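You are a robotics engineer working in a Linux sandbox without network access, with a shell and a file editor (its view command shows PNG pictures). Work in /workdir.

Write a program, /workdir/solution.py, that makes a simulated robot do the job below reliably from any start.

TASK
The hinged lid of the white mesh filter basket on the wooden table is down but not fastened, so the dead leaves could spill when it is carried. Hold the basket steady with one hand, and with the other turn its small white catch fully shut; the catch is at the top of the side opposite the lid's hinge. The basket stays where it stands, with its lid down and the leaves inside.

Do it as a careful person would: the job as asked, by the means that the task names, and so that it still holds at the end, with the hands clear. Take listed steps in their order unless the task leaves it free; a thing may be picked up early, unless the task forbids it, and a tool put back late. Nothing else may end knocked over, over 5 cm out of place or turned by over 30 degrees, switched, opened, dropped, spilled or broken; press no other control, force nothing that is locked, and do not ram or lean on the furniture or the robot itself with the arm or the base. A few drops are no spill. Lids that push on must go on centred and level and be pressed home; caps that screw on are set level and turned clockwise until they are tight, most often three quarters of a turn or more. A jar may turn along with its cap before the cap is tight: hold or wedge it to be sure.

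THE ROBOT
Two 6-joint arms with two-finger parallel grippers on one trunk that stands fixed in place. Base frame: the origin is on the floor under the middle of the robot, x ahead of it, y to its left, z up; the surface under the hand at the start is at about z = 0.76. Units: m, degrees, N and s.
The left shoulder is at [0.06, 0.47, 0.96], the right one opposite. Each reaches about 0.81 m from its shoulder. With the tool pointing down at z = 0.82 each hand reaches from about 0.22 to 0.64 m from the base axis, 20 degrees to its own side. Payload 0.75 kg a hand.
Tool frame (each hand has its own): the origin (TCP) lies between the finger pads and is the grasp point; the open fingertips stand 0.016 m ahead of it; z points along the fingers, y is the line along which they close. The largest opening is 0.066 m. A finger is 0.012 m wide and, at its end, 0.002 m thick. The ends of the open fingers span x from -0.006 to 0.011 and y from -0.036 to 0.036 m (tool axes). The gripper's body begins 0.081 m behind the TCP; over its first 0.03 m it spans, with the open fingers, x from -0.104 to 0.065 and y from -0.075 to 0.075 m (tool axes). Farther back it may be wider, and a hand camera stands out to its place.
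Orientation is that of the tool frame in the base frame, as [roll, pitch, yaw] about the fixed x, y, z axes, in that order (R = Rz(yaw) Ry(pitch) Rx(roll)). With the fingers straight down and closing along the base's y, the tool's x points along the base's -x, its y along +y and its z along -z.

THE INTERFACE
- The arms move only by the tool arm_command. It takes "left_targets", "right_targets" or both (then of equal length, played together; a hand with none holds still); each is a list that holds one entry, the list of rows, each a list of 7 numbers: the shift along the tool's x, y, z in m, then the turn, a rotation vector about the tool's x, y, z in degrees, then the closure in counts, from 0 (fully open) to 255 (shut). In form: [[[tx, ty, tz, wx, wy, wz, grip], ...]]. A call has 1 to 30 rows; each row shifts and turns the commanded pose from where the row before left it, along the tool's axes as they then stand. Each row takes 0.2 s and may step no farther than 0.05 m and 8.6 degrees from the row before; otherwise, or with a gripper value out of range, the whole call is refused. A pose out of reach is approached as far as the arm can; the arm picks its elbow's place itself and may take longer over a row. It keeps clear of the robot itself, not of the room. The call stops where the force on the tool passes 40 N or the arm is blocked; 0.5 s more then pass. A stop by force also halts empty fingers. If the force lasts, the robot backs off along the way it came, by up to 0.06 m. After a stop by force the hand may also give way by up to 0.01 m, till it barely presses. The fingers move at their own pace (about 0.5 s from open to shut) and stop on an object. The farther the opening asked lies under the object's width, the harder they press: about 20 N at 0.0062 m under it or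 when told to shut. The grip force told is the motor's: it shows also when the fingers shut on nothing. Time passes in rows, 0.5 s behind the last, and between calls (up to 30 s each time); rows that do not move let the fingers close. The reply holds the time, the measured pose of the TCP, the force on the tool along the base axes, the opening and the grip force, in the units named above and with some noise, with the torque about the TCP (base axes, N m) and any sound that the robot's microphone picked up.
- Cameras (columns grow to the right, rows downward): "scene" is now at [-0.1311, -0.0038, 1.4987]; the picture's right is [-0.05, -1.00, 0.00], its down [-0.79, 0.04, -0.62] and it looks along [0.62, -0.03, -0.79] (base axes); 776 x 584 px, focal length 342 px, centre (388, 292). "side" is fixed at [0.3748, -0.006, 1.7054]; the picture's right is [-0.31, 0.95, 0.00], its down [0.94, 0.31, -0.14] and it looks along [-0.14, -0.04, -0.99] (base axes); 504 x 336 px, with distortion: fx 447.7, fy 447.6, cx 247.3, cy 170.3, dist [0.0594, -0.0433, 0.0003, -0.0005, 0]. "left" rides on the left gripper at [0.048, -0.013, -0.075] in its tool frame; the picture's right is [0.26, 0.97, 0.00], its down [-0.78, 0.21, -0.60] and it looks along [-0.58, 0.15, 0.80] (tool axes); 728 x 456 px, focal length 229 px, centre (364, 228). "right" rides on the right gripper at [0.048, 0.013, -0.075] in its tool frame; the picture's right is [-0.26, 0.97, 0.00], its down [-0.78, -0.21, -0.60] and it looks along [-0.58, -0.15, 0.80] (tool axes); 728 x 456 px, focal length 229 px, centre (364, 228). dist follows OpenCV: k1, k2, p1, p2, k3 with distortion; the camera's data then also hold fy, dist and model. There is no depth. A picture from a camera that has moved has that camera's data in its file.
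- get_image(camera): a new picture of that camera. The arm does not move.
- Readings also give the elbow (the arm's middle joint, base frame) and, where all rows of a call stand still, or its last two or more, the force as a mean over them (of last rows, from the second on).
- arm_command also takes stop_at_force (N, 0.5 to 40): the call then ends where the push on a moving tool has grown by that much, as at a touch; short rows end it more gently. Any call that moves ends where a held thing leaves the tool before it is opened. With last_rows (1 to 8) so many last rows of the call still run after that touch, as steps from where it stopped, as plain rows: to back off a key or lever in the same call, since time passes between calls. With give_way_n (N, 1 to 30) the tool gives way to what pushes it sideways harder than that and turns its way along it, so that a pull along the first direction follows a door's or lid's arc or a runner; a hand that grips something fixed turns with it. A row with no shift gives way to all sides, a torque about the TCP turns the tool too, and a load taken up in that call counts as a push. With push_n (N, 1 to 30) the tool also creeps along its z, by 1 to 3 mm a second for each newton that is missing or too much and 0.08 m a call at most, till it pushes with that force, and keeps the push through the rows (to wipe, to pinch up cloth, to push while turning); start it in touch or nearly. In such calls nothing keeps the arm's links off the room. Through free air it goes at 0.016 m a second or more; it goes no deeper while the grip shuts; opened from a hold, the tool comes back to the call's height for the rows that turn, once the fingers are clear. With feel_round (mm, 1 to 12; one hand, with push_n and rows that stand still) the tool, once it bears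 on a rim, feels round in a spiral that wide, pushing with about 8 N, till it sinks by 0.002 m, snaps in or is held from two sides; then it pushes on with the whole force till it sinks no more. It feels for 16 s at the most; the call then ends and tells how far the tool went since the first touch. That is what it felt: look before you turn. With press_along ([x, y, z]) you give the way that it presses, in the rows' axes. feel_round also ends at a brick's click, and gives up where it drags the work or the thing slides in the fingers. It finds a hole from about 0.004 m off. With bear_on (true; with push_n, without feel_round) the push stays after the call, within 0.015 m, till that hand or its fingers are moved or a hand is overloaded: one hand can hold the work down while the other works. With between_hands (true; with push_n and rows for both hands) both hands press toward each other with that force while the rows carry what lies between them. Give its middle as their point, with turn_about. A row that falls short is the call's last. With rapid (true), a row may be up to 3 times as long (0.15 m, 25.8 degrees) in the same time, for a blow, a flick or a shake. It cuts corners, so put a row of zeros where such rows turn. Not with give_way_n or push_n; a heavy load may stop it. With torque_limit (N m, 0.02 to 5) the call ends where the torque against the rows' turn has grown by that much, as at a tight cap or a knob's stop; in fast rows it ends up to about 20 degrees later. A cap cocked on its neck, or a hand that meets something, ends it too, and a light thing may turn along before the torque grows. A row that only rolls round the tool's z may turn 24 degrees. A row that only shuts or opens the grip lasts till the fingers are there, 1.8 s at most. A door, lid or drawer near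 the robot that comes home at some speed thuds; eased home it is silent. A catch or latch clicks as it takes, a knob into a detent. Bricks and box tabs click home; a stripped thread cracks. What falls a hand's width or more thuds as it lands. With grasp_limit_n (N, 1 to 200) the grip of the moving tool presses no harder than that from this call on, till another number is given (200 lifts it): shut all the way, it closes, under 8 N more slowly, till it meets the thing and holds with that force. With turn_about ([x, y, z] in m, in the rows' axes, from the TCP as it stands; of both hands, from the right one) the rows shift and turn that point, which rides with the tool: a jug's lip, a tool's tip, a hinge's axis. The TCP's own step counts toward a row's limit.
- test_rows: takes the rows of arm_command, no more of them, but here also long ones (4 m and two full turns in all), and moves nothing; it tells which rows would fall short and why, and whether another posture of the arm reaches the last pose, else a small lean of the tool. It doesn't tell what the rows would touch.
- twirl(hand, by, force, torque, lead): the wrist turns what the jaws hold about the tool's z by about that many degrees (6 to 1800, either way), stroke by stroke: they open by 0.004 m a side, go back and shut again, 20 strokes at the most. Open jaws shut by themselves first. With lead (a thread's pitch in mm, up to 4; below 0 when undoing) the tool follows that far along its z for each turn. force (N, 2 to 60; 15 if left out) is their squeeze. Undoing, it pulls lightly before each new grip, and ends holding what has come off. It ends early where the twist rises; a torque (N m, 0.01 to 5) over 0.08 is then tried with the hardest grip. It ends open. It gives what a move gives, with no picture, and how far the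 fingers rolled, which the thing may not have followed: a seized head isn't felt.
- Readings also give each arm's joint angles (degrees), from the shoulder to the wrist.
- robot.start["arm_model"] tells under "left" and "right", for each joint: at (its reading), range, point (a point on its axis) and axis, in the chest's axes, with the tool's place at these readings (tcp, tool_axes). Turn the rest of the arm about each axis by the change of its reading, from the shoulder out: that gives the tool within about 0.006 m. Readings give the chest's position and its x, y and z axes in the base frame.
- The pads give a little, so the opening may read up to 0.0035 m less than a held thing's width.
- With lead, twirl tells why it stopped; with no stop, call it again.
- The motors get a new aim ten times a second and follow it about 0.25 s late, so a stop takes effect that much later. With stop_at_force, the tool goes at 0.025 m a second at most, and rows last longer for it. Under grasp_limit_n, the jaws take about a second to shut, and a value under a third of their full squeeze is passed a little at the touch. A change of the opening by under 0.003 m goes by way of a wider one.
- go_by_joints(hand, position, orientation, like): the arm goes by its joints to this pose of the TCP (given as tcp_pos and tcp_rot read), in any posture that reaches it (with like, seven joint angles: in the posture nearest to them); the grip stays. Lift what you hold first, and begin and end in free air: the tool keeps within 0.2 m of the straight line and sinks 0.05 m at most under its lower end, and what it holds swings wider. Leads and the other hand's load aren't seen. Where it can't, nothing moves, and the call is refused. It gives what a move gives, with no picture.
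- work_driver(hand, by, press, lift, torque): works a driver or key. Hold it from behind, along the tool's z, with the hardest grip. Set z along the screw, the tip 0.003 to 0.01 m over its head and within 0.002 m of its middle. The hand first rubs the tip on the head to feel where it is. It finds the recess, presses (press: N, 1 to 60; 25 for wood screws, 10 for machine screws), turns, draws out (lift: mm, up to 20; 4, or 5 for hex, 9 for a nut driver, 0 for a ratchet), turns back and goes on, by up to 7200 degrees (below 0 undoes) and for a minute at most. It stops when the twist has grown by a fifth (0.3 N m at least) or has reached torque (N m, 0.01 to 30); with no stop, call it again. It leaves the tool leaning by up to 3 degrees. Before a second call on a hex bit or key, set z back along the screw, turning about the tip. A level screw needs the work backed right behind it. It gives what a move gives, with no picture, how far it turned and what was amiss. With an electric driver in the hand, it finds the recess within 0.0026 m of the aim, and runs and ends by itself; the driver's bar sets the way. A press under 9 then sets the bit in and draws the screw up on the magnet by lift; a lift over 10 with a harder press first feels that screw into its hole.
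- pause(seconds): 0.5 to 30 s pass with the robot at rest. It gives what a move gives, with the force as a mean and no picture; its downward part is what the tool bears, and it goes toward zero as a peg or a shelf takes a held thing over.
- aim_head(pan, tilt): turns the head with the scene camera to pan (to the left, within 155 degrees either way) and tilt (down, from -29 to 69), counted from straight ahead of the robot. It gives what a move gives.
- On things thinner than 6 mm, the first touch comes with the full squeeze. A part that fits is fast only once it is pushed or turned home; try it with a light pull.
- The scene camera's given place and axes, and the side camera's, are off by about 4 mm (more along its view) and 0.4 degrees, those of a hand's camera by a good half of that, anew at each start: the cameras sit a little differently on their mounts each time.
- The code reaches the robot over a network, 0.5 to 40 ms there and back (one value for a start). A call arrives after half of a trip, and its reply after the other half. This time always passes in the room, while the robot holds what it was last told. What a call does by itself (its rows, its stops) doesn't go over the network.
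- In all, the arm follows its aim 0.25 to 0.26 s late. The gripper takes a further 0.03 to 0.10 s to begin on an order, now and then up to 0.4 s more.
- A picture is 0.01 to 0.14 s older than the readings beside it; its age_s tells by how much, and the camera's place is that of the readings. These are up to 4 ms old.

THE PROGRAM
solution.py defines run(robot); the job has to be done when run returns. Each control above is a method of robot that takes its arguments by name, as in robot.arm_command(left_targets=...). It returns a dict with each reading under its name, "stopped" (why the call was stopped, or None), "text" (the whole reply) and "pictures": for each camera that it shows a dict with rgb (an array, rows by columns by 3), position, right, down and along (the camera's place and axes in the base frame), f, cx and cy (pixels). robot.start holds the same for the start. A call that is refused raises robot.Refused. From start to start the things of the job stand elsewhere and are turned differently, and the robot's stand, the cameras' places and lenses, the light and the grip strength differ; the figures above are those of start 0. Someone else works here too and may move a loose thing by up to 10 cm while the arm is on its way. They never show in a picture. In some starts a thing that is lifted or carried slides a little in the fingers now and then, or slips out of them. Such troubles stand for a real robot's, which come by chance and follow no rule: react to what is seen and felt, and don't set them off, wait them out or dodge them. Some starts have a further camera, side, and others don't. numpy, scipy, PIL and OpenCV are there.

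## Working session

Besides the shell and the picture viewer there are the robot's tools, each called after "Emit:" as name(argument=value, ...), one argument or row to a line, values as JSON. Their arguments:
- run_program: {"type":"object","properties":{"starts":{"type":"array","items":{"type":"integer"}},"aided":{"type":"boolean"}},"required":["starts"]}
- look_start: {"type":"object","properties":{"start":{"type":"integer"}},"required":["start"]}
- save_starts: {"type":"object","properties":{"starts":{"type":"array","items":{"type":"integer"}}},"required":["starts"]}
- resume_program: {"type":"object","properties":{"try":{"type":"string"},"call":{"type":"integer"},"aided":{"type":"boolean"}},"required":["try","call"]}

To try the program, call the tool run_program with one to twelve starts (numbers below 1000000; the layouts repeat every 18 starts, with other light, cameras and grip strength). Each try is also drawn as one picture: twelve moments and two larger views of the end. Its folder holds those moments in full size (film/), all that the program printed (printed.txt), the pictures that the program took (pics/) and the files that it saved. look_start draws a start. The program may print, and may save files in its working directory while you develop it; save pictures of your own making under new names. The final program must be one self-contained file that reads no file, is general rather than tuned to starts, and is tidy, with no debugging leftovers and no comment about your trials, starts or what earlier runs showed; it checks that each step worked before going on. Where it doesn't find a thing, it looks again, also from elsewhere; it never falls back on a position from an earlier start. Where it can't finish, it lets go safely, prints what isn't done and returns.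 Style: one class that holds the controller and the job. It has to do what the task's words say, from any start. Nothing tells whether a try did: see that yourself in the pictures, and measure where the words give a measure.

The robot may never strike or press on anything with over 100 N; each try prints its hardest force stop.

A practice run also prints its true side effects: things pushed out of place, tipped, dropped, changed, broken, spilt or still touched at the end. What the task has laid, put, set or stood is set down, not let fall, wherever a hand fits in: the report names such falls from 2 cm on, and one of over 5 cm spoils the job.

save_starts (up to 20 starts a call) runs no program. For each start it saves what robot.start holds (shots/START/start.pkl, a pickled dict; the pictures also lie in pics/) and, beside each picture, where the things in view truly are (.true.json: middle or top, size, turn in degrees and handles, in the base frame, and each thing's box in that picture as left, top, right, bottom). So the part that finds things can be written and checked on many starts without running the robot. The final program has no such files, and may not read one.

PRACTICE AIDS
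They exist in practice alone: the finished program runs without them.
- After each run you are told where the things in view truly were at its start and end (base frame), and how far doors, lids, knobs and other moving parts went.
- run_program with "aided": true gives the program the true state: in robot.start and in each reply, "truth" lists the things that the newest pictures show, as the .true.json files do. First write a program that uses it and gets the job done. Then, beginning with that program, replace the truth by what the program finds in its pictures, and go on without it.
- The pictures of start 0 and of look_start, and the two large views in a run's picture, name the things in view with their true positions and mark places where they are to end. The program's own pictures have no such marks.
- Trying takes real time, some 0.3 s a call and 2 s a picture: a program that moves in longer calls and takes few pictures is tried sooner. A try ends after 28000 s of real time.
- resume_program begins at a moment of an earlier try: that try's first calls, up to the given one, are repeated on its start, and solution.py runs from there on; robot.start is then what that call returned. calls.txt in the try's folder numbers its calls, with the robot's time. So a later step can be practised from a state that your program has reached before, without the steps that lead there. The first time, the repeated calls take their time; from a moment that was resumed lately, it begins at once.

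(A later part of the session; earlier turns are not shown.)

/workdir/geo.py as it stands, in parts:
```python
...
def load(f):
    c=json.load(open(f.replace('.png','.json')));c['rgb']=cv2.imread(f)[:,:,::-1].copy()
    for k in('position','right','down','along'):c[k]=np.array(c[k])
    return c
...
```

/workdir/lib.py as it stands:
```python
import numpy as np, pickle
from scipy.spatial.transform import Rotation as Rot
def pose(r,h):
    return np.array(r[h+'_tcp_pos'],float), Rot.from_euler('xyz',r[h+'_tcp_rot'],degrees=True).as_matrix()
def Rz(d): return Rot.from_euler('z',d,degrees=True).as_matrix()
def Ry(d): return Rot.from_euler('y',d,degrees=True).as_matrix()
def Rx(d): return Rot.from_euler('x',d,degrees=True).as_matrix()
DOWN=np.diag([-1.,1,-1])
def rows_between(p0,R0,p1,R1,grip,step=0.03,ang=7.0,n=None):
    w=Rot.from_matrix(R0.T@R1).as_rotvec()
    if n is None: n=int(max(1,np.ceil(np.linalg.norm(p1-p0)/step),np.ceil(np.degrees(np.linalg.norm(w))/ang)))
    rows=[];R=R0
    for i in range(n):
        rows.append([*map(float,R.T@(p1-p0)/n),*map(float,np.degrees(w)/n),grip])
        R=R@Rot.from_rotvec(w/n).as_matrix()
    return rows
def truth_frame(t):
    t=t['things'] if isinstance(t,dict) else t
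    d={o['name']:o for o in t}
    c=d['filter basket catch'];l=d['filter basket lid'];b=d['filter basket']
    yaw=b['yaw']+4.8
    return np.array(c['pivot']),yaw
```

Emit:
run_program(
  starts=[0],
)

```text
start 0: the program ran to its end; ended at 86 s after 111 calls; force stops 0; side effects: none; picture: runs/003_start0/film.png
truly, at the start (base frame, m): filter basket middle [0.363, -0.034, 0.839], turned 82.0 degrees; filter basket catch middle [0.366, 0.051, 0.921], turned to 0.0 degrees (shut 90.0, open 0.0); filter basket lid middle [0.361, -0.035, 0.91], turned to -0.0 degrees (shut 0.0, open 120.0); dead leaf middle [0.324, -0.063, 0.771], turned 122.0 degrees; dead leaf middle [0.389, -0.062, 0.771], turned 72.0 degrees; dead leaf middle [0.424, -0.07, 0.771], turned 102.0 degrees; dead leaf middle [0.312, 0.002, 0.771], turned 32.0 degrees; dead leaf middle [0.401, 0.002, 0.771], turned 94.0 degrees; dead leaf middle [0.435, -0.003, 0.771], turned 67.0 degrees; large o-ring middle [0.36, 0.43, 0.762], turned 90.0 degrees; rear right guide roller middle [0.587, -0.367, 0.788], turned to -0.0 degrees (shut 0.0, open 360.0); spray bottle trigger middle [0.403, 0.586, 0.985], turned to -0.0 degrees (shut 0.0, open 20.0); power switch middle [0.649, 0.372, 0.841], turned to -14.0 degrees (shut -14.0, open 14.0); control box middle [0.59, 0.45, 0.843], turned 90.0 degrees; small o-ring middle [0.42, 0.51, 0.762], turned 90.0 degrees
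truly, at the end (base frame, m): filter basket middle [0.363, -0.034, 0.839], turned 82.0 degrees; filter basket catch middle [0.366, 0.051, 0.921], turned to 0.0 degrees (shut 90.0, open 0.0); filter basket lid middle [0.361, -0.035, 0.91], turned to -0.0 degrees (shut 0.0, open 120.0); dead leaf middle [0.435, -0.003, 0.771], turned 67.0 degrees; dead leaf middle [0.401, 0.002, 0.771], turned 94.0 degrees; dead leaf middle [0.389, -0.062, 0.771], turned 72.0 degrees; dead leaf middle [0.324, -0.063, 0.771], turned 122.0 degrees; dead leaf middle [0.424, -0.07, 0.771], turned 102.0 degrees; dead leaf middle [0.312, 0.002, 0.771], turned 32.0 degrees; power switch middle [0.649, 0.372, 0.841], turned to -14.0 degrees (shut -14.0, open 14.0); control box middle [0.59, 0.45, 0.843], turned 90.0 degrees; large o-ring middle [0.36, 0.43, 0.762], turned 90.0 degrees; test dial middle [0.656, 0.448, 0.843], turned to 0.0 degrees (shut -50.0, open 50.0); rear right guide roller middle [0.587, -0.367, 0.788], turned to -0.0 degrees (shut 0.0, open 360.0); rear right wheel middle [0.672, -0.366, 0.835], turned to -0.0 degrees (shut 0.0, open 360.0); small o-ring middle [0.42, 0.51, 0.762], turned 90.0 degrees
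truly, parts that move: filter basket catch turns from 90 (shut) to 0 (open) degrees: 0 at the start, 0 to 0 on the way, 0 at the end; filter basket lid turns from 0 (shut) to 120 (open) degrees: -0 at the start, -0 to -0 on the way, -0 at the end; rear right guide roller turns from 0 (shut) to 360 (open) degrees: -0 at the start, -0 to -0 on the way, -0 at the end; spray bottle trigger turns from 0 (shut) to 20 (open) degrees: -0 at the start, -0 to -0 on the way, -0 at the end; power switch turns from -14 (shut) to 14 (open) degrees: -14 at the start, -14 to -14 on the way, -14 at the end; test dial turns from -50 (shut) to 50 (open) degrees: 0 at the start, 0 to 0 on the way, 0 at the end; rear right wheel turns from 0 (shut) to 360 (open) degrees: -0 at the start, -0 to -0 on the way, -0 at the end
[-0.3  0.2  9.5] F [-9.0, 7.1, -6.1] T [-0.3, -0.24, 0.06] w 0.0662 60.7 None
 [ 0.  0.  0.  0.  0. 10.] -> [-0.  -0.3 -0.3] [ 0.1 -0.  10. ] F [-8.2, 6.9, -5.3] T [-0.27, -0.23, 0.03] w 0.0662 61.7 None
 [ 0.  0.  0.  0.  0. 10.] -> [-0.4 -0.3 -0.2] [-0.  -0.1 10.4] F [0.5, -0.8, -0.2] T [0.24, 0.05, -0.02] w 0.0662 62.7 None
 [  0.   0.   0.   0.   0. -10.] -> [ 0.   0.1 -0.1] [-0.2 -0.  -9.8] F [-5.4, 4.7, -5.2] T [-0.34, -0.26, -0.01] w 0.0662 63.6 None
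 [  0.   0.   0.   0.   0. -10.] -> [ 0.1 -0.6 -0.1] [ 0.2  0.  -9.4] F [3.1, -3.1, 1.7] T [0.34, 0.28, -0.04] w 0.0662 64.6 None
 [  0.   0.   0.   0.   0. -10.] -> [-0.2 -0.2 -0. ] [  0.1   0.1 -10.2] F [-2.1, 1.5, -1.4] T [0.08, 0.02, 0.0] w 0.0662 65.5 None
 [  0   0   0   0   0 -90] -> [-0.7  0.1 -0.1] [  0.1  -0.2 -90.1] F [1.7, -1.1, 0.3] T [0.27, 0.15, -0.01] w 0.0662 69.1 None
 [ 0  0  0  0  0 90] -> [-0.   0.1 -0.3] [-0.  -0.  89.4] F [-5.0, 3.7, -3.9] T [-0.3, -0.31, 0.04] w 0.0662 72.6 None
 [20.  0.  0.  0.  0.  0.] -> [20.4  1.6  8.1] [-0.8  0.9  0.3] F [14.9, -11.1, 1.9] T [0.19, 0.38, 0.02] w 0.0662 73.5 None
 [0 0 0 0 0 0] -> [ 0.5  0.3 -0.2] [0. 0. 0.] F [15.3, -11.1, 1.3] T [0.22, 0.38, 0.01] w 0.0662 74.9 None
 [-20.   0.   0.   0.   0.   0.] -> [-19.9  -2.6 -12.8] [ 0.9 -1.3  0.1] F [-13.0, 9.9, -4.4] T [-0.08, -0.4, -0.04] w 0.0662 75.8 None
 [0 0 0 0 0 0] -> [-0.5 -0.2 -0.2] [ 0.1 -0.   0. ] F [-13.0, 9.3, -4.0] T [-0.15, -0.34, 0.01] w 0.0662 77.2 None
 [ 0. 20.  0.  0.  0.  0.] -> [ 1.7 21.  12.4] [-0.9  1.3  0. ] F [14.9, -11.2, 1.4] T [0.33, 0.29, 0.01] w 0.0662 78.2 None
 [0 0 0 0 0 0] -> [0.2 0.4 1.1] [ 0.1 -0.1  0. ] F [14.7, -12.3, 1.9] T [0.33, 0.31, 0.0] w 0.0662 79.6 None
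 [  0. -20.   0.   0.   0.   0.] -> [ -2.  -18.8 -12.2] [ 1.  -1.2 -0.1] F [-12.0, 10.2, -4.6] T [-0.34, -0.24, -0.01] w 0.0662 80.5 None
 [0 0 0 0 0 0] -> [-0.3 -0.5 -0.1] [0. 0. 0.] F [-11.7, 10.6, -3.8] T [-0.34, -0.25, -0.02] w 0.0662 81.8 None
 [ 0.  0. 20.  0.  0.  0.] -> [-0.6 -0.2 15.7] [0. 0. 0.] F [-5.3, 5.2, 1.8] T [0.18, 0.38, 0.04] w 0.0662 82.8 None
 [0 0 0 0 0 0] -> [-0.1 -0.5  1.3] [0. 0. 0.] F [-5.6, 4.9, 2.8] T [0.16, 0.39, -0.01] w 0.0662 84.1 None
 [  0.   0. -20.   0.   0.   0.] -> [ 5.4  3.8 -0.9] [-1.2  1.5  0.1] F [-0.3, 1.6, -9.4] T [-0.36, -0.27, 0.0] w 0.0662 85.1 None
 [0 0 0 0 0 0] -> [-0.4 -0.4 -0.9] [ 0.1 -0.1  0. ] F [1.9, -0.7, -7.9] T [-0.32, -0.27, 0.03] w 0.0662 86.4 None
{'stopped': None, 'text': 'every row is in reach', 'every row is in reach': '', 'pictures': {}}
```

```bash
cd /workdir; cat runs/003*/printed.txt | cut -c1-400
```

```text
g0 [0 0 0 0 0 0] -> [-0.2  0.2  0.2] [0. 0. 0.] F [10.1, -10.8, 4.9] T [0.36, 0.25, 0.0] w 0.0662 2.0 None
g60 [0 0 0 0 0 0] -> [-0.5  0.2  0.7] [ 0.1  0.  -0. ] F [10.7, -11.1, 6.1] T [0.33, 0.25, -0.01] w 0.05 3.0 None
g120 [0 0 0 0 0 0] -> [-0.1  0.3  0. ] [-0.1 -0.1 -0. ] F [5.2, -3.3, -0.7] T [-0.2, -0.04, 0.0] w 0.035 4.0 None
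g170 [0 0 0 0 0 0] -> [ 0.8  0.4 -0.2] [-0.1  0.2  0. ] F [8.2, -8.5, 2.2] T [0.35, 0.24, 0.04] w 0.0218 5.0 None
g200 [0 0 0 0 0 0] -> [ 0.2 -0.1  0. ] [0.1 0.1 0. ] F [8.0, -7.7, 2.3] T [0.4, 0.23, 0.0] w 0.0139 5.8 None
g220 [0 0 0 0 0 0] -> [ 0.2 -0.2 -0.1] [0. 0. 0.] F [8.0, -7.4, 2.2] T [0.41, 0.23, 0.03] w 0.0101 6.6 None
g235 [0 0 0 0 0 0] -> [-0.2  0.3 -0.2] [ 0.   0.  -0.1] F [0.9, -1.3, -3.0] T [-0.27, -0.18, 0.03] w 0.0059 8.0 None
g255 [0 0 0 0 0 0] -> [-0.2 -0.8  0.1] [ 0.2 -0.2  0.1] F [9.6, -10.1, 4.3] T [0.35, 0.23, -0.02] w 0.0 8.8 None
g0 [0 0 0 0 0 0] -> [-0.2  0.4 -0. ] [-0.1  0.  -0. ] F [7.2, -7.7, 2.3] T [0.03, 0.2, 0.0] w 0.0662 10.0 None
g0 [0 0 0 0 0 0] -> [-0.  -0.5  0.3] [ 0.1  0.1 -0. ] F [12.3, 10.7, 3.5] T [-0.34, 0.21, -0.02] w 0.0659 11.9 None
g60 [0 0 0 0 0 0] -> [ 0.1 -0.3  0.1] [ 0.  -0.  -0.1] F [11.1, 11.5, 3.4] T [-0.21, 0.22, -0.02] w 0.05 12.9 None
g120 [0 0 0 0 0 0] -> [ 0.1 -0.1  0. ] [0. 0. 0.] F [7.0, 6.4, -1.5] T [0.05, -0.11, -0.06] w 0.0352 13.9 None
g170 [0 0 0 0 0 0] -> [ 0.  -0.1 -0.1] [0. 0. 0.] F [9.7, 8.3, 1.5] T [-0.15, 0.16, 0.01] w 0.0218 14.9 None
g200 [0 0 0 0 0 0] -> [ 0.  -0.1 -0.1] [0. 0. 0.] F [9.2, 8.8, 0.2] T [-0.12, 0.16, 0.0] w 0.014 15.9 None
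g220 [0 0 0 0 0 0] -> [0.1 0.  0. ] [-0.1 -0.   0. ] F [9.3, 8.7, 1.2] T [-0.19, 0.13, 0.01] w 0.0101 16.9 None
g235 [0 0 0 0 0 0] -> [ 0.  -0.1 -0.1] [0. 0. 0.] F [9.0, 8.8, 1.1] T [-0.14, 0.12, -0.03] w 0.0058 18.1 None
g255 [0 0 0 0 0 0] -> [ 0.1 -0.1  0. ] [0. 0. 0.] F [8.7, 9.5, 2.0] T [-0.13, 0.1, 0.0] w 0.0005 19.1 None
g0 [0 0 0 0 0 0] -> [ 0.  -0.1  0. ] [-0.  -0.1  0. ] F [9.0, 9.1, 1.1] T [-0.16, 0.1, -0.01] w 0.0659 20.3 None
time: 21.7
left_tcp_pos: [0.4558, 0.162, 0.9788]
left_tcp_rot: [-167.6, 15.8, -178.5]
left_ft_force: [-11.8, 9.2, -2.4]
left_wrist_torque: [0.14, 0.34, 0.07]
left_gripper_width: 0.0662
left_finger_force: 0.0
left_joint angles: [38.0, 16.1, 0.0, 86.5, -0.2, 57.4, 37.8]
left_elbow: [0.172, 0.3821, 1.2322]
right_tcp_pos: [0.3605, -0.1992, 1.0138]
right_tcp_rot: [-179.5, -0.7, 179.9]
right_ft_force: [8.4, 7.2, 1.9]
right_wrist_torque: [-0.17, 0.11, -0.02]
right_gripper_width: 0.0659
right_finger_force: 0.0
right_joint angles: [42.0, 9.7, 0.0, 86.4, 0.1, 84.8, 41.9]
right_elbow: [0.1425, -0.3973, 1.2427]
left joints allow a turn about the tool's z of: [210.0, -130.0]
chest position: [-0.0001, 0.0001, 0.96]
chest axes: [[1.0, 0.0, 0.0], [0.0, 1.0, 0.0], [0.0, 0.0, 1.0]]
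head pan, tilt: [-2.9, 51.9]
 [1. 0. 0. 0. 0. 0.] -> [-1.  -0.4  1. ] [ 0.1 -0.3 -0. ] F [-10.1, 8.3, -2.1] T [0.2, 0.38, 0.03] w 0.0662 22.5 None
 [1. 0. 0. 0. 0. 0.] -> [-0.8 -0.4  0.1] [ 0.1 -0.2  0. ] F [-2.7, 2.7, 2.1] T [0.21, 0.43, 0.01] w 0.0662 23.2 None
 [1. 0. 0. 0. 0. 0.] -> [-0.1  0.   0. ] [-0.  -0.  -0.1] F [0.7, -0.4, 4.0] T [0.19, 0.41, -0.01] w 0.0662 24.0 None
 [1. 0. 0. 0. 0. 0.] -> [ 0.3 -0.5  0.4] [ 0.1 -0.1  0. ] F [5.1, -3.4, 6.3] T [0.22, 0.41, 0.01] w 0.0662 24.7 None
 [1. 0. 0. 0. 0. 0.] -> [ 1.5 -0.4  0.9] [-0.   0.1 -0. ] F [6.0, -3.9, 5.0] T [0.21, 0.42, 0.05] w 0.0662 25.4 None
 [-1.  0.  0.  0.  0.  0.] -> [0.1 0.1 0.1] [-0.1  0.  -0. ] F [0.7, 0.2, 2.1] T [-0.01, 0.15, 0.03] w 0.0662 26.2 None
 [-1.  0.  0.  0.  0.  0.] -> [0.  0.  0.1] [0. 0. 0.] F [-3.6, 2.7, 1.4] T [-0.03, 0.07, 0.0] w 0.0662 26.9 None
 [-1.  0.  0.  0.  0.  0.] -> [-0.1 -0.  -0.1] [0. 0. 0.] F [-11.2, 7.9, -4.8] T [-0.24, -0.29, 0.04] w 0.0662 27.7 None
 [-1.  0.  0.  0.  0.  0.] -> [-0.8 -0.5 -0.4] [ 0.1 -0.1  0.1] F [-13.4, 9.6, -4.5] T [-0.22, -0.33, 0.02] w 0.0662 28.4 None
 [-1.  0.  0.  0.  0.  0.] -> [-0.4 -0.  -0.1] [ 0.  -0.1  0. ] F [-14.2, 10.2, -3.8] T [-0.28, -0.36, 0.02] w 0.0662 29.2 None
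 [-1.  0.  0.  0.  0.  0.] -> [-1.  -0.4 -0.1] [0. 0. 0.] F [-14.0, 9.4, -3.8] T [-0.24, -0.38, 0.02] w 0.0662 29.9 None
 [3. 0. 0. 0. 0. 0.] -> [-0.5  0.6  0.1] [-0.1 -0.   0. ] F [6.1, -3.9, 5.1] T [0.15, 0.2, 0.0] w 0.0662 30.6 None
 [3. 0. 0. 0. 0. 0.] -> [3.3 0.1 2.1] [-0.1  0.3 -0.1] F [7.4, -6.0, 5.0] T [0.17, 0.34, -0.01] w 0.0662 31.4 None
 [3. 0. 0. 0. 0. 0.] -> [3.4 1.3 3.5] [-0.2  0.4 -0.1] F [10.4, -7.6, 2.2] T [0.34, 0.3, 0.0] w 0.0662 32.1 None
 [-3.  0.  0.  0.  0.  0.] -> [ 0.4 -0.2  0.1] [ 0.1  0.  -0. ] F [-5.1, 3.2, -3.4] T [0.02, -0.16, -0.01] w 0.0662 32.9 None
 [-3.  0.  0.  0.  0.  0.] -> [-2.3 -0.4 -1.7] [ 0.2 -0.2  0. ] F [-11.0, 7.1, -5.7] T [-0.2, -0.36, -0.01] w 0.0662 33.6 None
 [-3.  0.  0.  0.  0.  0.] -> [-4.6 -1.3 -4. ] [ 0.3 -0.4 -0. ] F [-14.1, 9.9, -4.0] T [-0.15, -0.38, -0.01] w 0.0662 34.4 None
 [0. 1. 0. 0. 0. 0.] -> [-0.8  0.9 -0.2] [0. 0. 0.] F [-9.2, 6.2, -2.6] T [-0.11, -0.3, 0.01] w 0.0662 35.1 None
 [0. 1. 0. 0. 0. 0.] -> [-0.5  0.6 -0.2] [0. 0. 0.] F [-4.0, 2.7, 0.9] T [0.07, -0.06, 0.04] w 0.0662 35.9 None
 [0. 1. 0. 0. 0. 0.] -> [-0.7  0.9  0.4] [0. 0. 0.] F [0.0, -2.1, 2.8] T [0.19, 0.06, 0.04] w 0.0662 36.6 None
 [0. 1. 0. 0. 0. 0.] -> [-0.2  0.9  0.4] [ 0.   0.1 -0. ] F [4.8, -5.1, 5.8] T [0.24, 0.21, -0.01] w 0.0662 37.3 None
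 [0. 1. 0. 0. 0. 0.] -> [0.4 0.8 0.5] [-0.1  0.1 -0. ] F [5.0, -4.2, 5.4] T [0.32, 0.26, -0.02] w 0.0662 38.1 None
 [ 0. -1.  0.  0.  0.  0.] -> [0.1 0.2 0.3] [0. 0. 0.] F [4.7, -4.9, 4.5] T [0.36, 0.31, -0.01] w 0.0662 38.8 None
 [ 0. -1.  0.  0.  0.  0.] -> [0.  0.1 0.1] [0. 0. 0.] F [-4.7, 2.6, 0.2] T [0.02, -0.09, -0.02] w 0.0662 39.6 None
 [ 0. -1.  0.  0.  0.  0.] -> [-0.  -0.  -0.1] [0. 0. 0.] F [-7.4, 5.6, -1.6] T [-0.01, -0.12, -0.04] w 0.0662 40.3 None
 [ 0. -1.  0.  0.  0.  0.] -> [-0.1 -0.1  0. ] [-0.  -0.  -0.1] F [-10.0, 9.0, -3.6] T [-0.13, -0.19, -0.04] w 0.0662 41.1 None
 [ 0. -1.  0.  0.  0.  0.] -> [ 0.7 -1.2 -0.1] [ 0.1  0.  -0. ] F [-9.5, 8.3, -2.6] T [-0.14, -0.15, -0.01] w 0.0662 41.8 None
 [ 0. -1.  0.  0.  0.  0.] -> [-0.1 -1.3 -0.4] [ 0.1 -0.1  0. ] F [-13.0, 10.9, -3.8] T [-0.31, -0.26, 0.0] w 0.0662 42.5 None
 [0. 3. 0. 0. 0. 0.] -> [-0.1 -0.  -0.2] [-0.   0.1 -0. ] F [-2.9, 0.6, 0.4] T [0.02, 0.02, 0.01] w 0.0662 43.3 None
 [0. 3. 0. 0. 0. 0.] -> [-0.8  3.   0.7] [-0.2  0.   0.1] F [6.6, -5.3, 5.1] T [0.36, 0.27, 0.0] w 0.0662 44.0 None
 [0. 3. 0. 0. 0. 0.] -> [1.2 3.4 2.9] [-0.2  0.3 -0.1] F [7.2, -8.0, 5.1] T [0.32, 0.29, 0.01] w 0.0662 44.8 None
 [ 0. -3.  0.  0.  0.  0.] -> [0.1 0.1 0. ] [0. 0. 0.] F [-5.1, 3.7, -2.4] T [-0.06, -0.1, 0.0] w 0.0662 45.5 None
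 [ 0. -3.  0.  0.  0.  0.] -> [ 0.9 -2.5 -0.7] [ 0.1 -0.  -0.1] F [-9.4, 8.6, -5.0] T [-0.35, -0.28, 0.01] w 0.0662 46.3 None
 [ 0. -3.  0.  0.  0.  0.] -> [-0.7 -3.7 -2.5] [ 0.3 -0.3  0.1] F [-12.4, 11.5, -5.3] T [-0.32, -0.27, -0.03] w 0.0662 47.0 None
 [0. 0. 1. 0. 0. 0.] -> [-0.8 -0.6  0.1] [0. 0. 0.] F [-12.3, 10.2, -3.8] T [-0.25, -0.2, -0.05] w 0.0662 47.8 None
 [0. 0. 1. 0. 0. 0.] -> [-0.1 -0.2 -0.1] [0. 0. 0.] F [-12.2, 10.3, -4.9] T [-0.26, -0.17, -0.01] w 0.0662 48.5 None
 [0. 0. 1. 0. 0. 0.] -> [0.3 0.3 1.6] [-0.1  0.1 -0. ] F [-11.2, 8.9, -3.3] T [0.01, 0.1, 0.0] w 0.0662 49.2 None
 [0. 0. 1. 0. 0. 0.] -> [ 0.2 -0.2  0.3] [0. 0. 0.] F [-11.9, 9.8, -2.3] T [0.03, 0.17, 0.01] w 0.0662 50.0 None
 [0. 0. 1. 0. 0. 0.] -> [-0.1 -0.   0.4] [0. 0. 0.] F [-10.0, 8.5, -0.3] T [0.16, 0.35, 0.03] w 0.0662 50.7 None
 [ 0.  0. -1.  0.  0.  0.] -> [-0.1 -0.2  0.1] [0. 0. 0.] F [-9.1, 8.1, -1.3] T [0.14, 0.3, -0.02] w 0.0662 51.6 None
 [ 0.  0. -1.  0.  0.  0.] -> [ 0.  -0.1  0. ] [0. 0. 0.] F [-6.2, 5.2, -1.8] T [-0.04, 0.04, 0.0] w 0.0662 52.3 None
 [ 0.  0. -1.  0.  0.  0.] -> [-0.2 -0.  -0.2] [0. 0. 0.] F [-8.7, 8.1, -5.7] T [-0.28, -0.26, 0.02] w 0.0662 53.1 None
 [ 0.  0. -1.  0.  0.  0.] -> [-0.  -0.1  0.3] [0. 0. 0.] F [-5.1, 4.2, -2.4] T [-0.25, -0.18, 0.02] w 0.0662 53.8 None
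 [ 0.  0. -1.  0.  0.  0.] -> [ 0.2  0.1 -0.1] [0. 0. 0.] F [-4.7, 3.8, -3.2] T [-0.29, -0.3, 0.02] w 0.0662 54.5 None
 [ 0.  0. -1.  0.  0.  0.] -> [ 0.3  0.3 -0.1] [-0.1  0.1  0.1] F [-4.7, 4.0, -4.1] T [-0.23, -0.32, 0.01] w 0.0662 55.3 None
 [0. 0. 3. 0. 0. 0.] -> [ 0.  -0.1  0. ] [-0.  -0.  -0.1] F [-2.9, 3.7, 0.9] T [0.15, 0.3, 0.0] w 0.0662 56.0 None
 [0. 0. 3. 0. 0. 0.] -> [-0.6 -0.4  0.1] [ 0.1 -0.2  0. ] F [-3.7, 2.7, 1.4] T [0.24, 0.4, 0.01] w 0.0662 56.8 None
 [0. 0. 3. 0. 0. 0.] -> [-0.7 -0.4  1.6] [ 0.1 -0.1  0. ] F [-4.6, 4.8, 1.8] T [0.21, 0.37, 0.01] w 0.0662 57.5 None
 [ 0.  0. -3.  0.  0.  0.] -> [-0.2 -0.2  0.1] [0. 0. 0.] F [-0.1, 0.7, 2.0] T [-0.02, 0.09, 0.02] w 0.0662 58.3 None
 [ 0.  0. -3.  0.  0.  0.] -> [ 0.7  0.5 -0. ] [-0.1  0.2 -0. ] F [-6.8, 5.6, -4.0] T [-0.3, -0.27, 0.02] w 0.0662 59.0 None
 [ 0.  0. -3.  0.  0.  0.] -> [ 0.8  0.6 -0.1] [-0.2  0.2  0. ] F [-6.0, 5.4, -4.8] T [-0.28, -0.27, -0.01] w 0.0662 59.7 None
 [ 0.  0.  0.  0.  0. 10.] -> [ 0.5  0.8 -0.5] [-0.3  0.2  9.5] F [-9.0, 7.1, -6.1] T [-0.3, -0.24, 0.06] w 0.0662 60.7 None
 [ 0.  0.  0.  0.  0. 10.] -> [-0.  -0.3 -0.3] [ 0.1 -0.  10. ] F [-8.2, 6.9, -5.3] T [-0.27, -0.23, 0.03] w 0.0662 61.7 None
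 [ 0.  0.  0.  0.  0. 10.] -> [-0.4 -0.3 -0.2] [-0.  -0.1 10.4] F [0.5, -0.8, -0.2] T [0.24, 0.05, -0.02] w 0.0662 62.7 None
 [  0.   0.   0.   0.   0. -10.] -> [ 0.   0.1 -0.1] [-0.2 -0.  -9.8] F [-5.4, 4.7, -5.2] T [-0.34, -0.26, -0.01] w 0.0662 63.6 None
 [  0.   0.   0.   0.   0. -10.] -> [ 0.1 -0.6 -0.1] [ 0.2  0.  -9.4] F [3.1, -3.1, 1.7] T [0.34, 0.28, -0.04] w 0.0662 64.6 None
 [  0.   0.   0.   0.   0. -10.] -> [-0.2 -0.2 -0. ] [  0.1   0.1 -10.2] F [-2.1, 1.5, -1.4] T [0.08, 0.02, 0.0] w 0.0662 65.5 None
 [  0   0   0   0   0 -90] -> [-0.7  0.1 -0.1] [  0.1  -0.2 -90.1] F [1.7, -1.1, 0.3] T [0.27, 0.15, -0.01] w 0.0662 69.1 None
 [ 0  0  0  0  0 90] -> [-0.   0.1 -0.3] [-0.  -0.  89.4] F [-5.0, 3.7, -3.9] T [-0.3, -0.31, 0.04] w 0.0662 72.6 None
 [20.  0.  0.  0.  0.  0.] -> [20.4  1.6  8.1] [-0.8  0.9  0.3] F [14.9, -11.1, 1.9] T [0.19, 0.38, 0.02] w 0.0662 73.5 None
 [0 0 0 0 0 0] -> [ 0.5  0.3 -0.2] [0. 0. 0.] F [15.3, -11.1, 1.3] T [0.22, 0.38, 0.01] w 0.0662 74.9 None
 [-20.   0.   0.   0.   0.   0.] -> [-19.9  -2.6 -12.8] [ 0.9 -1.3  0.1] F [-13.0, 9.9, -4.4] T [-0.08, -0.4, -0.04] w 0.0662 75.8 None
 [0 0 0 0 0 0] -> [-0.5 -0.2 -0.2] [ 0.1 -0.   0. ] F [-13.0, 9.3, -4.0] T [-0.15, -0.34, 0.01] w 0.0662 77.2 None
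 [ 0. 20.  0.  0.  0.  0.] -> [ 1.7 21.  12.4] [-0.9  1.3  0. ] F [14.9, -11.2, 1.4] T [0.33, 0.29, 0.01] w 0.0662 78.2 None
 [0 0 0 0 0 0] -> [0.2 0.4 1.1] [ 0.1 -0.1  0. ] F [14.7, -12.3, 1.9] T [0.33, 0.31, 0.0] w 0.0662 79.6 None
 [  0. -20.   0.   0.   0.   0.] -> [ -2.  -18.8 -12.2] [ 1.  -1.2 -0.1] F [-12.0, 10.2, -4.6] T [-0.34, -0.24, -0.01] w 0.0662 80.5 None
 [0 0 0 0 0 0] -> [-0.3 -0.5 -0.1] [0. 0. 0.] F [-11.7, 10.6, -3.8] T [-0.34, -0.25, -0.02] w 0.0662 81.8 None
 [ 0.  0. 20.  0.  0.  0.] -> [-0.6 -0.2 15.7] [0. 0. 0.] F [-5.3, 5.2, 1.8] T [0.18, 0.38, 0.04] w 0.0662 82.8 None
 [0 0 0 0 0 0] -> [-0.1 -0.5  1.3] [0. 0. 0.] F [-5.6, 4.9, 2.8] T [0.16, 0.39, -0.01] w 0.0662 84.1 None
 [  0.   0. -20.   0.   0.   0.] -> [ 5.4  3.8 -0.9] [-1.2  1.5  0.1] F [-0.3, 1.6, -9.4] T [-0.36, -0.27, 0.0] w 0.0662 85.1 None
 [0 0 0 0 0 0] -> [-0.4 -0.4 -0.9] [ 0.1 -0.1  0. ] F [1.9, -0.7, -7.9] T [-0.32, -0.27, 0.03] w 0.0662 86.4 None
{'stopped': None, 'text': 'every row is in reach', 'every row is in reach': '', 'pictures': {}}
```

```bash
cd /workdir; cat > kin.py <<'E'
UP,FORE,HAND=np.hypot(.3,.06),.3,.2
def shoulder(h):return np.array([.06,.47 if h=='left' else -.47,.96])
def ik(h,p,R):
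    w=p-HAND*R[:,2]-shoulder(h);r=np.hypot(*w[:2]);d=np.linalg.norm(w)
    c=np.clip((d*d-UP**2-FORE**2)/(2*UP*FORE),-1,1);e=np.arccos(c)
    az=np.arctan2(w[1],w[0]);s=np.arctan2(r,w[2])-np.arctan2(FORE*np.sin(e),UP+FORE*c)
    F=Rot.from_euler('ZY',[az,s+e]).as_matrix()
    return np.degrees(np.r_[az,s,e,Rot.from_matrix(F.T@R).as_euler('ZYZ')])
def fk(h,q):
    A=Rz(q[0])@Ry(q[1]);B=A@Ry(q[2]);R=B@Rz(q[3])@Ry(q[4])@Rz(q[5])
    return shoulder(h)+UP*A[:,2]+FORE*B[:,2]+HAND*R[:,2],R
def jac(h,q):
    p,R=fk(h,q);J=np.zeros((6,6))
    for j in range(6):
        d=np.zeros(6);d[j]=1e-3;p1,R1=fk(h,q+d);J[:,j]=np.r_[p1-p,Rot.from_matrix(R1@R.T).as_rotvec()]/np.radians(1e-3)
    return J
E
cat > e3.py <<'E'
def run(robot):
    np.set_printoptions(precision=2,suppress=True,linewidth=200)
    st={'r':robot.start};log=[];C={h:pose(robot.start,h) for h in('left','right')}
    rng=np.random.default_rng(0)
    def go(h,p,R,tag,n=None,still=2):
        rows=rows_between(*C[h],np.array(p),R,0,n=n)+[[0]*7]*still
        r=st['r']=robot.arm_command(**{h+'_targets':[rows]});C[h]=(np.array(p),R)
        q=ik(h,*pose(r,h));qc=ik(h,*C[h]);tau=jac(h,q).T@np.r_[r[h+'_ft_force'],r[h+'_wrist_torque']]
        log.append((h,tag,q,qc,tau,r[h+'_joint angles']));return q
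    go('right',[.3,-.3,1.08],DOWN,'park')
    for h,sg in(('left',1),('right',-1)):
        for p,tilt in(([0.46,sg*0.08,1.0],25),([0.42,sg*0.15,1.0],45)):
            d=np.array(p)-shoulder(h);az=np.degrees(np.arctan2(d[1],d[0]))
            q0=go(h,p,Rz(az)@Ry(180-tilt),'go');qc=ik(h,*C[h]);q0=qc.copy()
            for k in range(30):
                qc=q0+rng.uniform(-1,1,6)*[1.,2.2,1.5,2,2,2]
                go(h,*fk(h,qc),'rnd',n=3)
        go(h,[.3,sg*.3,1.08],DOWN,'park')
    pickle.dump(log,open('log.pkl','wb'))
E
cat lib.py kin.py e3.py > solution.py
```

```text
(no output)
```

Emit:
run_program(
  starts=[0,5],
)

```text
start 0: the program ran to its end; ended at 203 s after 127 calls; force stops 0; side effects: none; picture: runs/004_start0/film.png
truly, at the start (base frame, m): filter basket middle [0.363, -0.034, 0.839], turned 82.0 degrees; filter basket catch middle [0.366, 0.051, 0.921], turned to 0.0 degrees (shut 90.0, open 0.0); filter basket lid middle [0.361, -0.035, 0.91], turned to -0.0 degrees (shut 0.0, open 120.0); dead leaf middle [0.324, -0.063, 0.771], turned 122.0 degrees; dead leaf middle [0.389, -0.062, 0.771], turned 72.0 degrees; dead leaf middle [0.424, -0.07, 0.771], turned 102.0 degrees; dead leaf middle [0.312, 0.002, 0.771], turned 32.0 degrees; dead leaf middle [0.401, 0.002, 0.771], turned 94.0 degrees; dead leaf middle [0.435, -0.003, 0.771], turned 67.0 degrees; large o-ring middle [0.36, 0.43, 0.762], turned 90.0 degrees; rear right guide roller middle [0.587, -0.367, 0.788], turned to -0.0 degrees (shut 0.0, open 360.0); spray bottle trigger middle [0.403, 0.586, 0.985], turned to -0.0 degrees (shut 0.0, open 20.0); power switch middle [0.649, 0.372, 0.841], turned to -14.0 degrees (shut -14.0, open 14.0); control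 box middle [0.59, 0.45, 0.843], turned 90.0 degrees; small o-ring middle [0.42, 0.51, 0.762], turned 90.0 degrees
truly, at the end (base frame, m): filter basket middle [0.363, -0.034, 0.839], turned 82.0 degrees; filter basket catch middle [0.366, 0.051, 0.921], turned to 0.0 degrees (shut 90.0, open 0.0); spray bottle trigger middle [0.403, 0.586, 0.985], turned to -0.0 degrees (shut 0.0, open 20.0); filter basket lid middle [0.361, -0.035, 0.91], turned to -0.0 degrees (shut 0.0, open 120.0); large o-ring middle [0.36, 0.43, 0.762], turned 90.0 degrees; dead leaf middle [0.324, -0.063, 0.771], turned 122.0 degrees; dead leaf middle [0.389, -0.062, 0.771], turned 72.0 degrees; small o-ring middle [0.42, 0.51, 0.762], turned 90.0 degrees; spray bottle middle [0.39, 0.62, 0.895], turned 110.0 degrees; dead leaf middle [0.424, -0.07, 0.771], turned 102.0 degrees; rear right guide roller middle [0.587, -0.367, 0.788], turned to -0.0 degrees (shut 0.0, open 360.0); control box middle [0.59, 0.45, 0.843], turned 90.0 degrees; right hood latch middle [0.7, -0.436, 1.106], turned to 0.0 degrees (shut 90.0, open 0.0); power switch middle [0.649, 0.372, 0.841], turned to -14.0 degrees (shut -14.0, open 14.0); dead leaf middle [0.312, 0.002, 0.771], turned 32.0 degrees; cleaner hood middle [0.66, -0.545, 0.998], turned to 80.0 degrees (shut 0.0, open 100.0)
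truly, parts that move: filter basket catch turns from 90 (shut) to 0 (open) degrees: 0 at the start, 0 to 0 on the way, 0 at the end; filter basket lid turns from 0 (shut) to 120 (open) degrees: -0 at the start, -0 to -0 on the way, -0 at the end; rear right guide roller turns from 0 (shut) to 360 (open) degrees: -0 at the start, -0 to -0 on the way, -0 at the end; spray bottle trigger turns from 0 (shut) to 20 (open) degrees: -0 at the start, -0 to -0 on the way, -0 at the end; power switch turns from -14 (shut) to 14 (open) degrees: -14 at the start, -14 to -14 on the way, -14 at the end; right hood latch turns from 90 (shut) to 0 (open) degrees: 0 at the start, 0 to 0 on the way, 0 at the end; cleaner hood turns from 0 (shut) to 100 (open) degrees: 80 at the start, 80 to 80 on the way, 80 at the end; test dial turns from -50 (shut) to 50 (open) degrees: 0 at the start, 0 to 0 on the way, 0 at the end

start 5: the program ran to its end; ended at 203 s after 127 calls; force stops 0; side effects: none; picture: runs/004_start5/film.png
truly, at the start (base frame, m): filter basket middle [0.403, -0.012, 0.839], turned -136.0 degrees; filter basket catch middle [0.348, -0.077, 0.921], turned to 0.0 degrees (shut 90.0, open 0.0); filter basket lid middle [0.405, -0.013, 0.91], turned to -0.0 degrees (shut 0.0, open 120.0); dead leaf middle [0.378, 0.054, 0.771], turned -116.0 degrees; dead leaf middle [0.327, 0.008, 0.771], turned -151.0 degrees; dead leaf middle [0.4, 0.026, 0.771], turned -146.0 degrees; dead leaf middle [0.351, -0.016, 0.771], turned -124.0 degrees; dead leaf middle [0.452, -0.014, 0.771], turned -96.0 degrees; dead leaf middle [0.42, -0.072, 0.771], turned 174.0 degrees; rear right guide roller middle [0.587, -0.317, 0.788], turned to -0.0 degrees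 (shut 0.0, open 360.0)
truly, at the end (base frame, m): filter basket middle [0.403, -0.012, 0.839], turned -136.0 degrees; filter basket catch middle [0.348, -0.077, 0.921], turned to 0.0 degrees (shut 90.0, open 0.0); filter basket lid middle [0.405, -0.013, 0.91], turned to -0.0 degrees (shut 0.0, open 120.0); spray bottle trigger middle [0.403, 0.636, 0.985], turned to -0.0 degrees (shut 0.0, open 20.0); large o-ring middle [0.36, 0.48, 0.762], turned 90.0 degrees; dead leaf middle [0.42, -0.072, 0.771], turned 174.0 degrees; rear right guide roller middle [0.587, -0.317, 0.788], turned to -0.0 degrees (shut 0.0, open 360.0); right hood latch middle [0.7, -0.386, 1.106], turned to 0.0 degrees (shut 90.0, open 0.0); cleaner hood middle [0.66, -0.495, 0.998], turned to 80.0 degrees (shut 0.0, open 100.0); dead leaf middle [0.351, -0.016, 0.771], turned -124.0 degrees; dead leaf middle [0.4, 0.026, 0.771], turned -146.0 degrees; dead leaf middle [0.327, 0.008, 0.771], turned -151.0 degrees; small o-ring middle [0.42, 0.56, 0.762], turned 90.0 degrees; control box middle [0.59, 0.5, 0.843], turned 90.0 degrees; rear right wheel middle [0.672, -0.316, 0.835], turned to -0.0 degrees (shut 0.0, open 360.0); spray bottle middle [0.39, 0.67, 0.895], turned 110.0 degrees
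truly, parts that move: filter basket catch turns from 90 (shut) to 0 (open) degrees: 0 at the start, 0 to 0 on the way, 0 at the end; filter basket lid turns from 0 (shut) to 120 (open) degrees: -0 at the start, -0 to -0 on the way, -0 at the end; rear right guide roller turns from 0 (shut) to 360 (open) degrees: -0 at the start, -0 to -0 on the way, -0 at the end; cleaner hood turns from 0 (shut) to 100 (open) degrees: 80 at the start, 80 to 80 on the way, 80 at the end; rear right wheel turns from 0 (shut) to 360 (open) degrees: -0 at the start, -0 to -0 on the way, -0 at the end; power switch turns from -14 (shut) to 14 (open) degrees: -14 at the start, -14 to -14 on the way, -14 at the end; test dial turns from -50 (shut) to 50 (open) degrees: 0 at the start, 0 to 0 on the way, 0 at the end; front right wheel turns from 0 (shut) to 360 (open) degrees: -0 at the start, -0 to -0 on the way, -0 at the end
```

```bash
cd /workdir; cat > an3.py <<'E'
import pickle,glob,numpy as np,cv2
np.set_printoptions(precision=2,suppress=True,linewidth=200)
ims=[]
for f in sorted(glob.glob('runs/00[45]*/log.pkl')):
    L=pickle.load(open(f,'rb'));print(f)
    print(L[1][2],L[1][5],L[40][2],L[40][5])
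    for h in('left','right'):
        I=[i for i,l in enumerate(L) if l[0]==h and l[1]=='rnd']
        e=np.array([L[i][3]-L[i][2] for i in I]);dq=np.array([L[i][2]-L[i-1][2] for i in I]);tau=np.array([L[i][4] for i in I])
        row=[]
        for j in range(6):
            k=np.polyfit(e[:,j],tau[:,j],1);m=abs(dq[:,j])>.2
            print(h,j,'k',k,'res %.3f'%np.std(tau[:,j]-np.polyval(k,e[:,j])),'up %.2f %.2f'%(np.mean(e[m&(dq[:,j]>0),j]),np.std(e[m&(dq[:,j]>0),j])),'dn %.2f %.2f'%(np.mean(e[m&(dq[:,j]<0),j]),np.std(e[m&(dq[:,j]<0),j])))
            im=np.full((260,260,3),255,np.uint8);cv2.line(im,(130,0),(130,260),0);cv2.line(im,(0,130),(260,130),0)
            for n,(a,b) in enumerate(zip(dq[:,j],e[:,j])):cv2.circle(im,(int(130+a*50),int(130-b*90)),2,(255,0,0) if n<30 else (0,0,255),-1)
            row.append(im)
        ims.append(np.hstack(row))
cv2.imwrite('v/a.png',np.vstack(ims))
E
ls runs; python3 an3.py
```

```text
002_start0
003_start0
004_start0
004_start5
runs/004_start0/log.pkl
[-44.43  34.44  61.01   0.23  59.75  -0.32] [44.4, 23.3, 0.0, 72.2, -0.2, 59.9, 0.3] [-42.45  11.35 101.93   0.37  22.51  -1.31] [42.5, 0.2, 0.0, 113.1, -0.6, 22.6, 1.5]
left 0 k [-2.41 -0.  ] res 0.378 up 0.13 0.08 dn -0.11 0.10
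left 1 k [-1.24  0.09] res 1.851 up 0.63 0.16 dn -1.30 0.34
left 2 k [-6.73  0.08] res 1.755 up 0.42 0.15 dn -0.43 0.22
left 3 k [-0.06  0.01] res 0.131 up 0.39 0.35 dn 0.24 0.34
left 4 k [-0.39 -0.11] res 1.968 up 0.04 0.18 dn -0.39 0.20
left 5 k [-0.08 -0.01] res 0.068 up -0.13 0.39 dn -0.22 0.30
right 0 k [-1.34  0.13] res 0.444 up 0.30 0.08 dn -0.02 0.12
right 1 k [-1.59  0.2 ] res 1.475 up 0.66 0.14 dn -1.17 0.28
right 2 k [-6.98 -0.53] res 1.994 up 0.17 0.16 dn -0.39 0.20
right 3 k [-0.03 -0.03] res 0.123 up -0.72 0.60 dn -0.90 0.51
right 4 k [-3.34 -0.12] res 1.546 up 0.13 0.18 dn -0.22 0.21
right 5 k [-0.02  0.02] res 0.071 up 0.79 0.52 dn 0.64 0.63
runs/004_start5/log.pkl
[-44.34  35.51  60.5   -0.    59.48  -0.22] [44.3, 24.4, 0.0, 71.6, 0.1, 59.6, 0.1] [-42.26  11.1  102.06  -0.02  22.33  -1.09] [42.2, -0.1, 0.0, 113.2, 0.2, 22.4, 0.8]
left 0 k [-1.68 -0.14] res 0.395 up 0.08 0.07 dn -0.21 0.08
left 1 k [-1.39  0.37] res 1.562 up 0.91 0.17 dn -1.18 0.34
left 2 k [-6.06  0.03] res 2.002 up 0.28 0.17 dn -0.31 0.19
left 3 k [-0.06  0.01] res 0.095 up 0.54 0.39 dn 0.45 0.53
left 4 k [-1.81 -0.5 ] res 1.641 up -0.11 0.17 dn -0.37 0.21
left 5 k [-0.02 -0.01] res 0.062 up -0.32 0.52 dn -0.38 0.38
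right 0 k [-1.3   0.15] res 0.357 up 0.20 0.10 dn -0.06 0.09
right 1 k [-1.56  0.02] res 1.662 up 0.65 0.16 dn -1.38 0.27
right 2 k [-7.05 -0.19] res 1.890 up 0.31 0.21 dn -0.43 0.20
right 3 k [0.02 0.02] res 0.107 up -0.44 0.54 dn -0.48 0.36
right 4 k [-2.85 -0.25] res 1.800 up 0.06 0.18 dn -0.34 0.19
right 5 k [-0.04  0.02] res 0.062 up 0.53 0.42 dn 0.37 0.53
```

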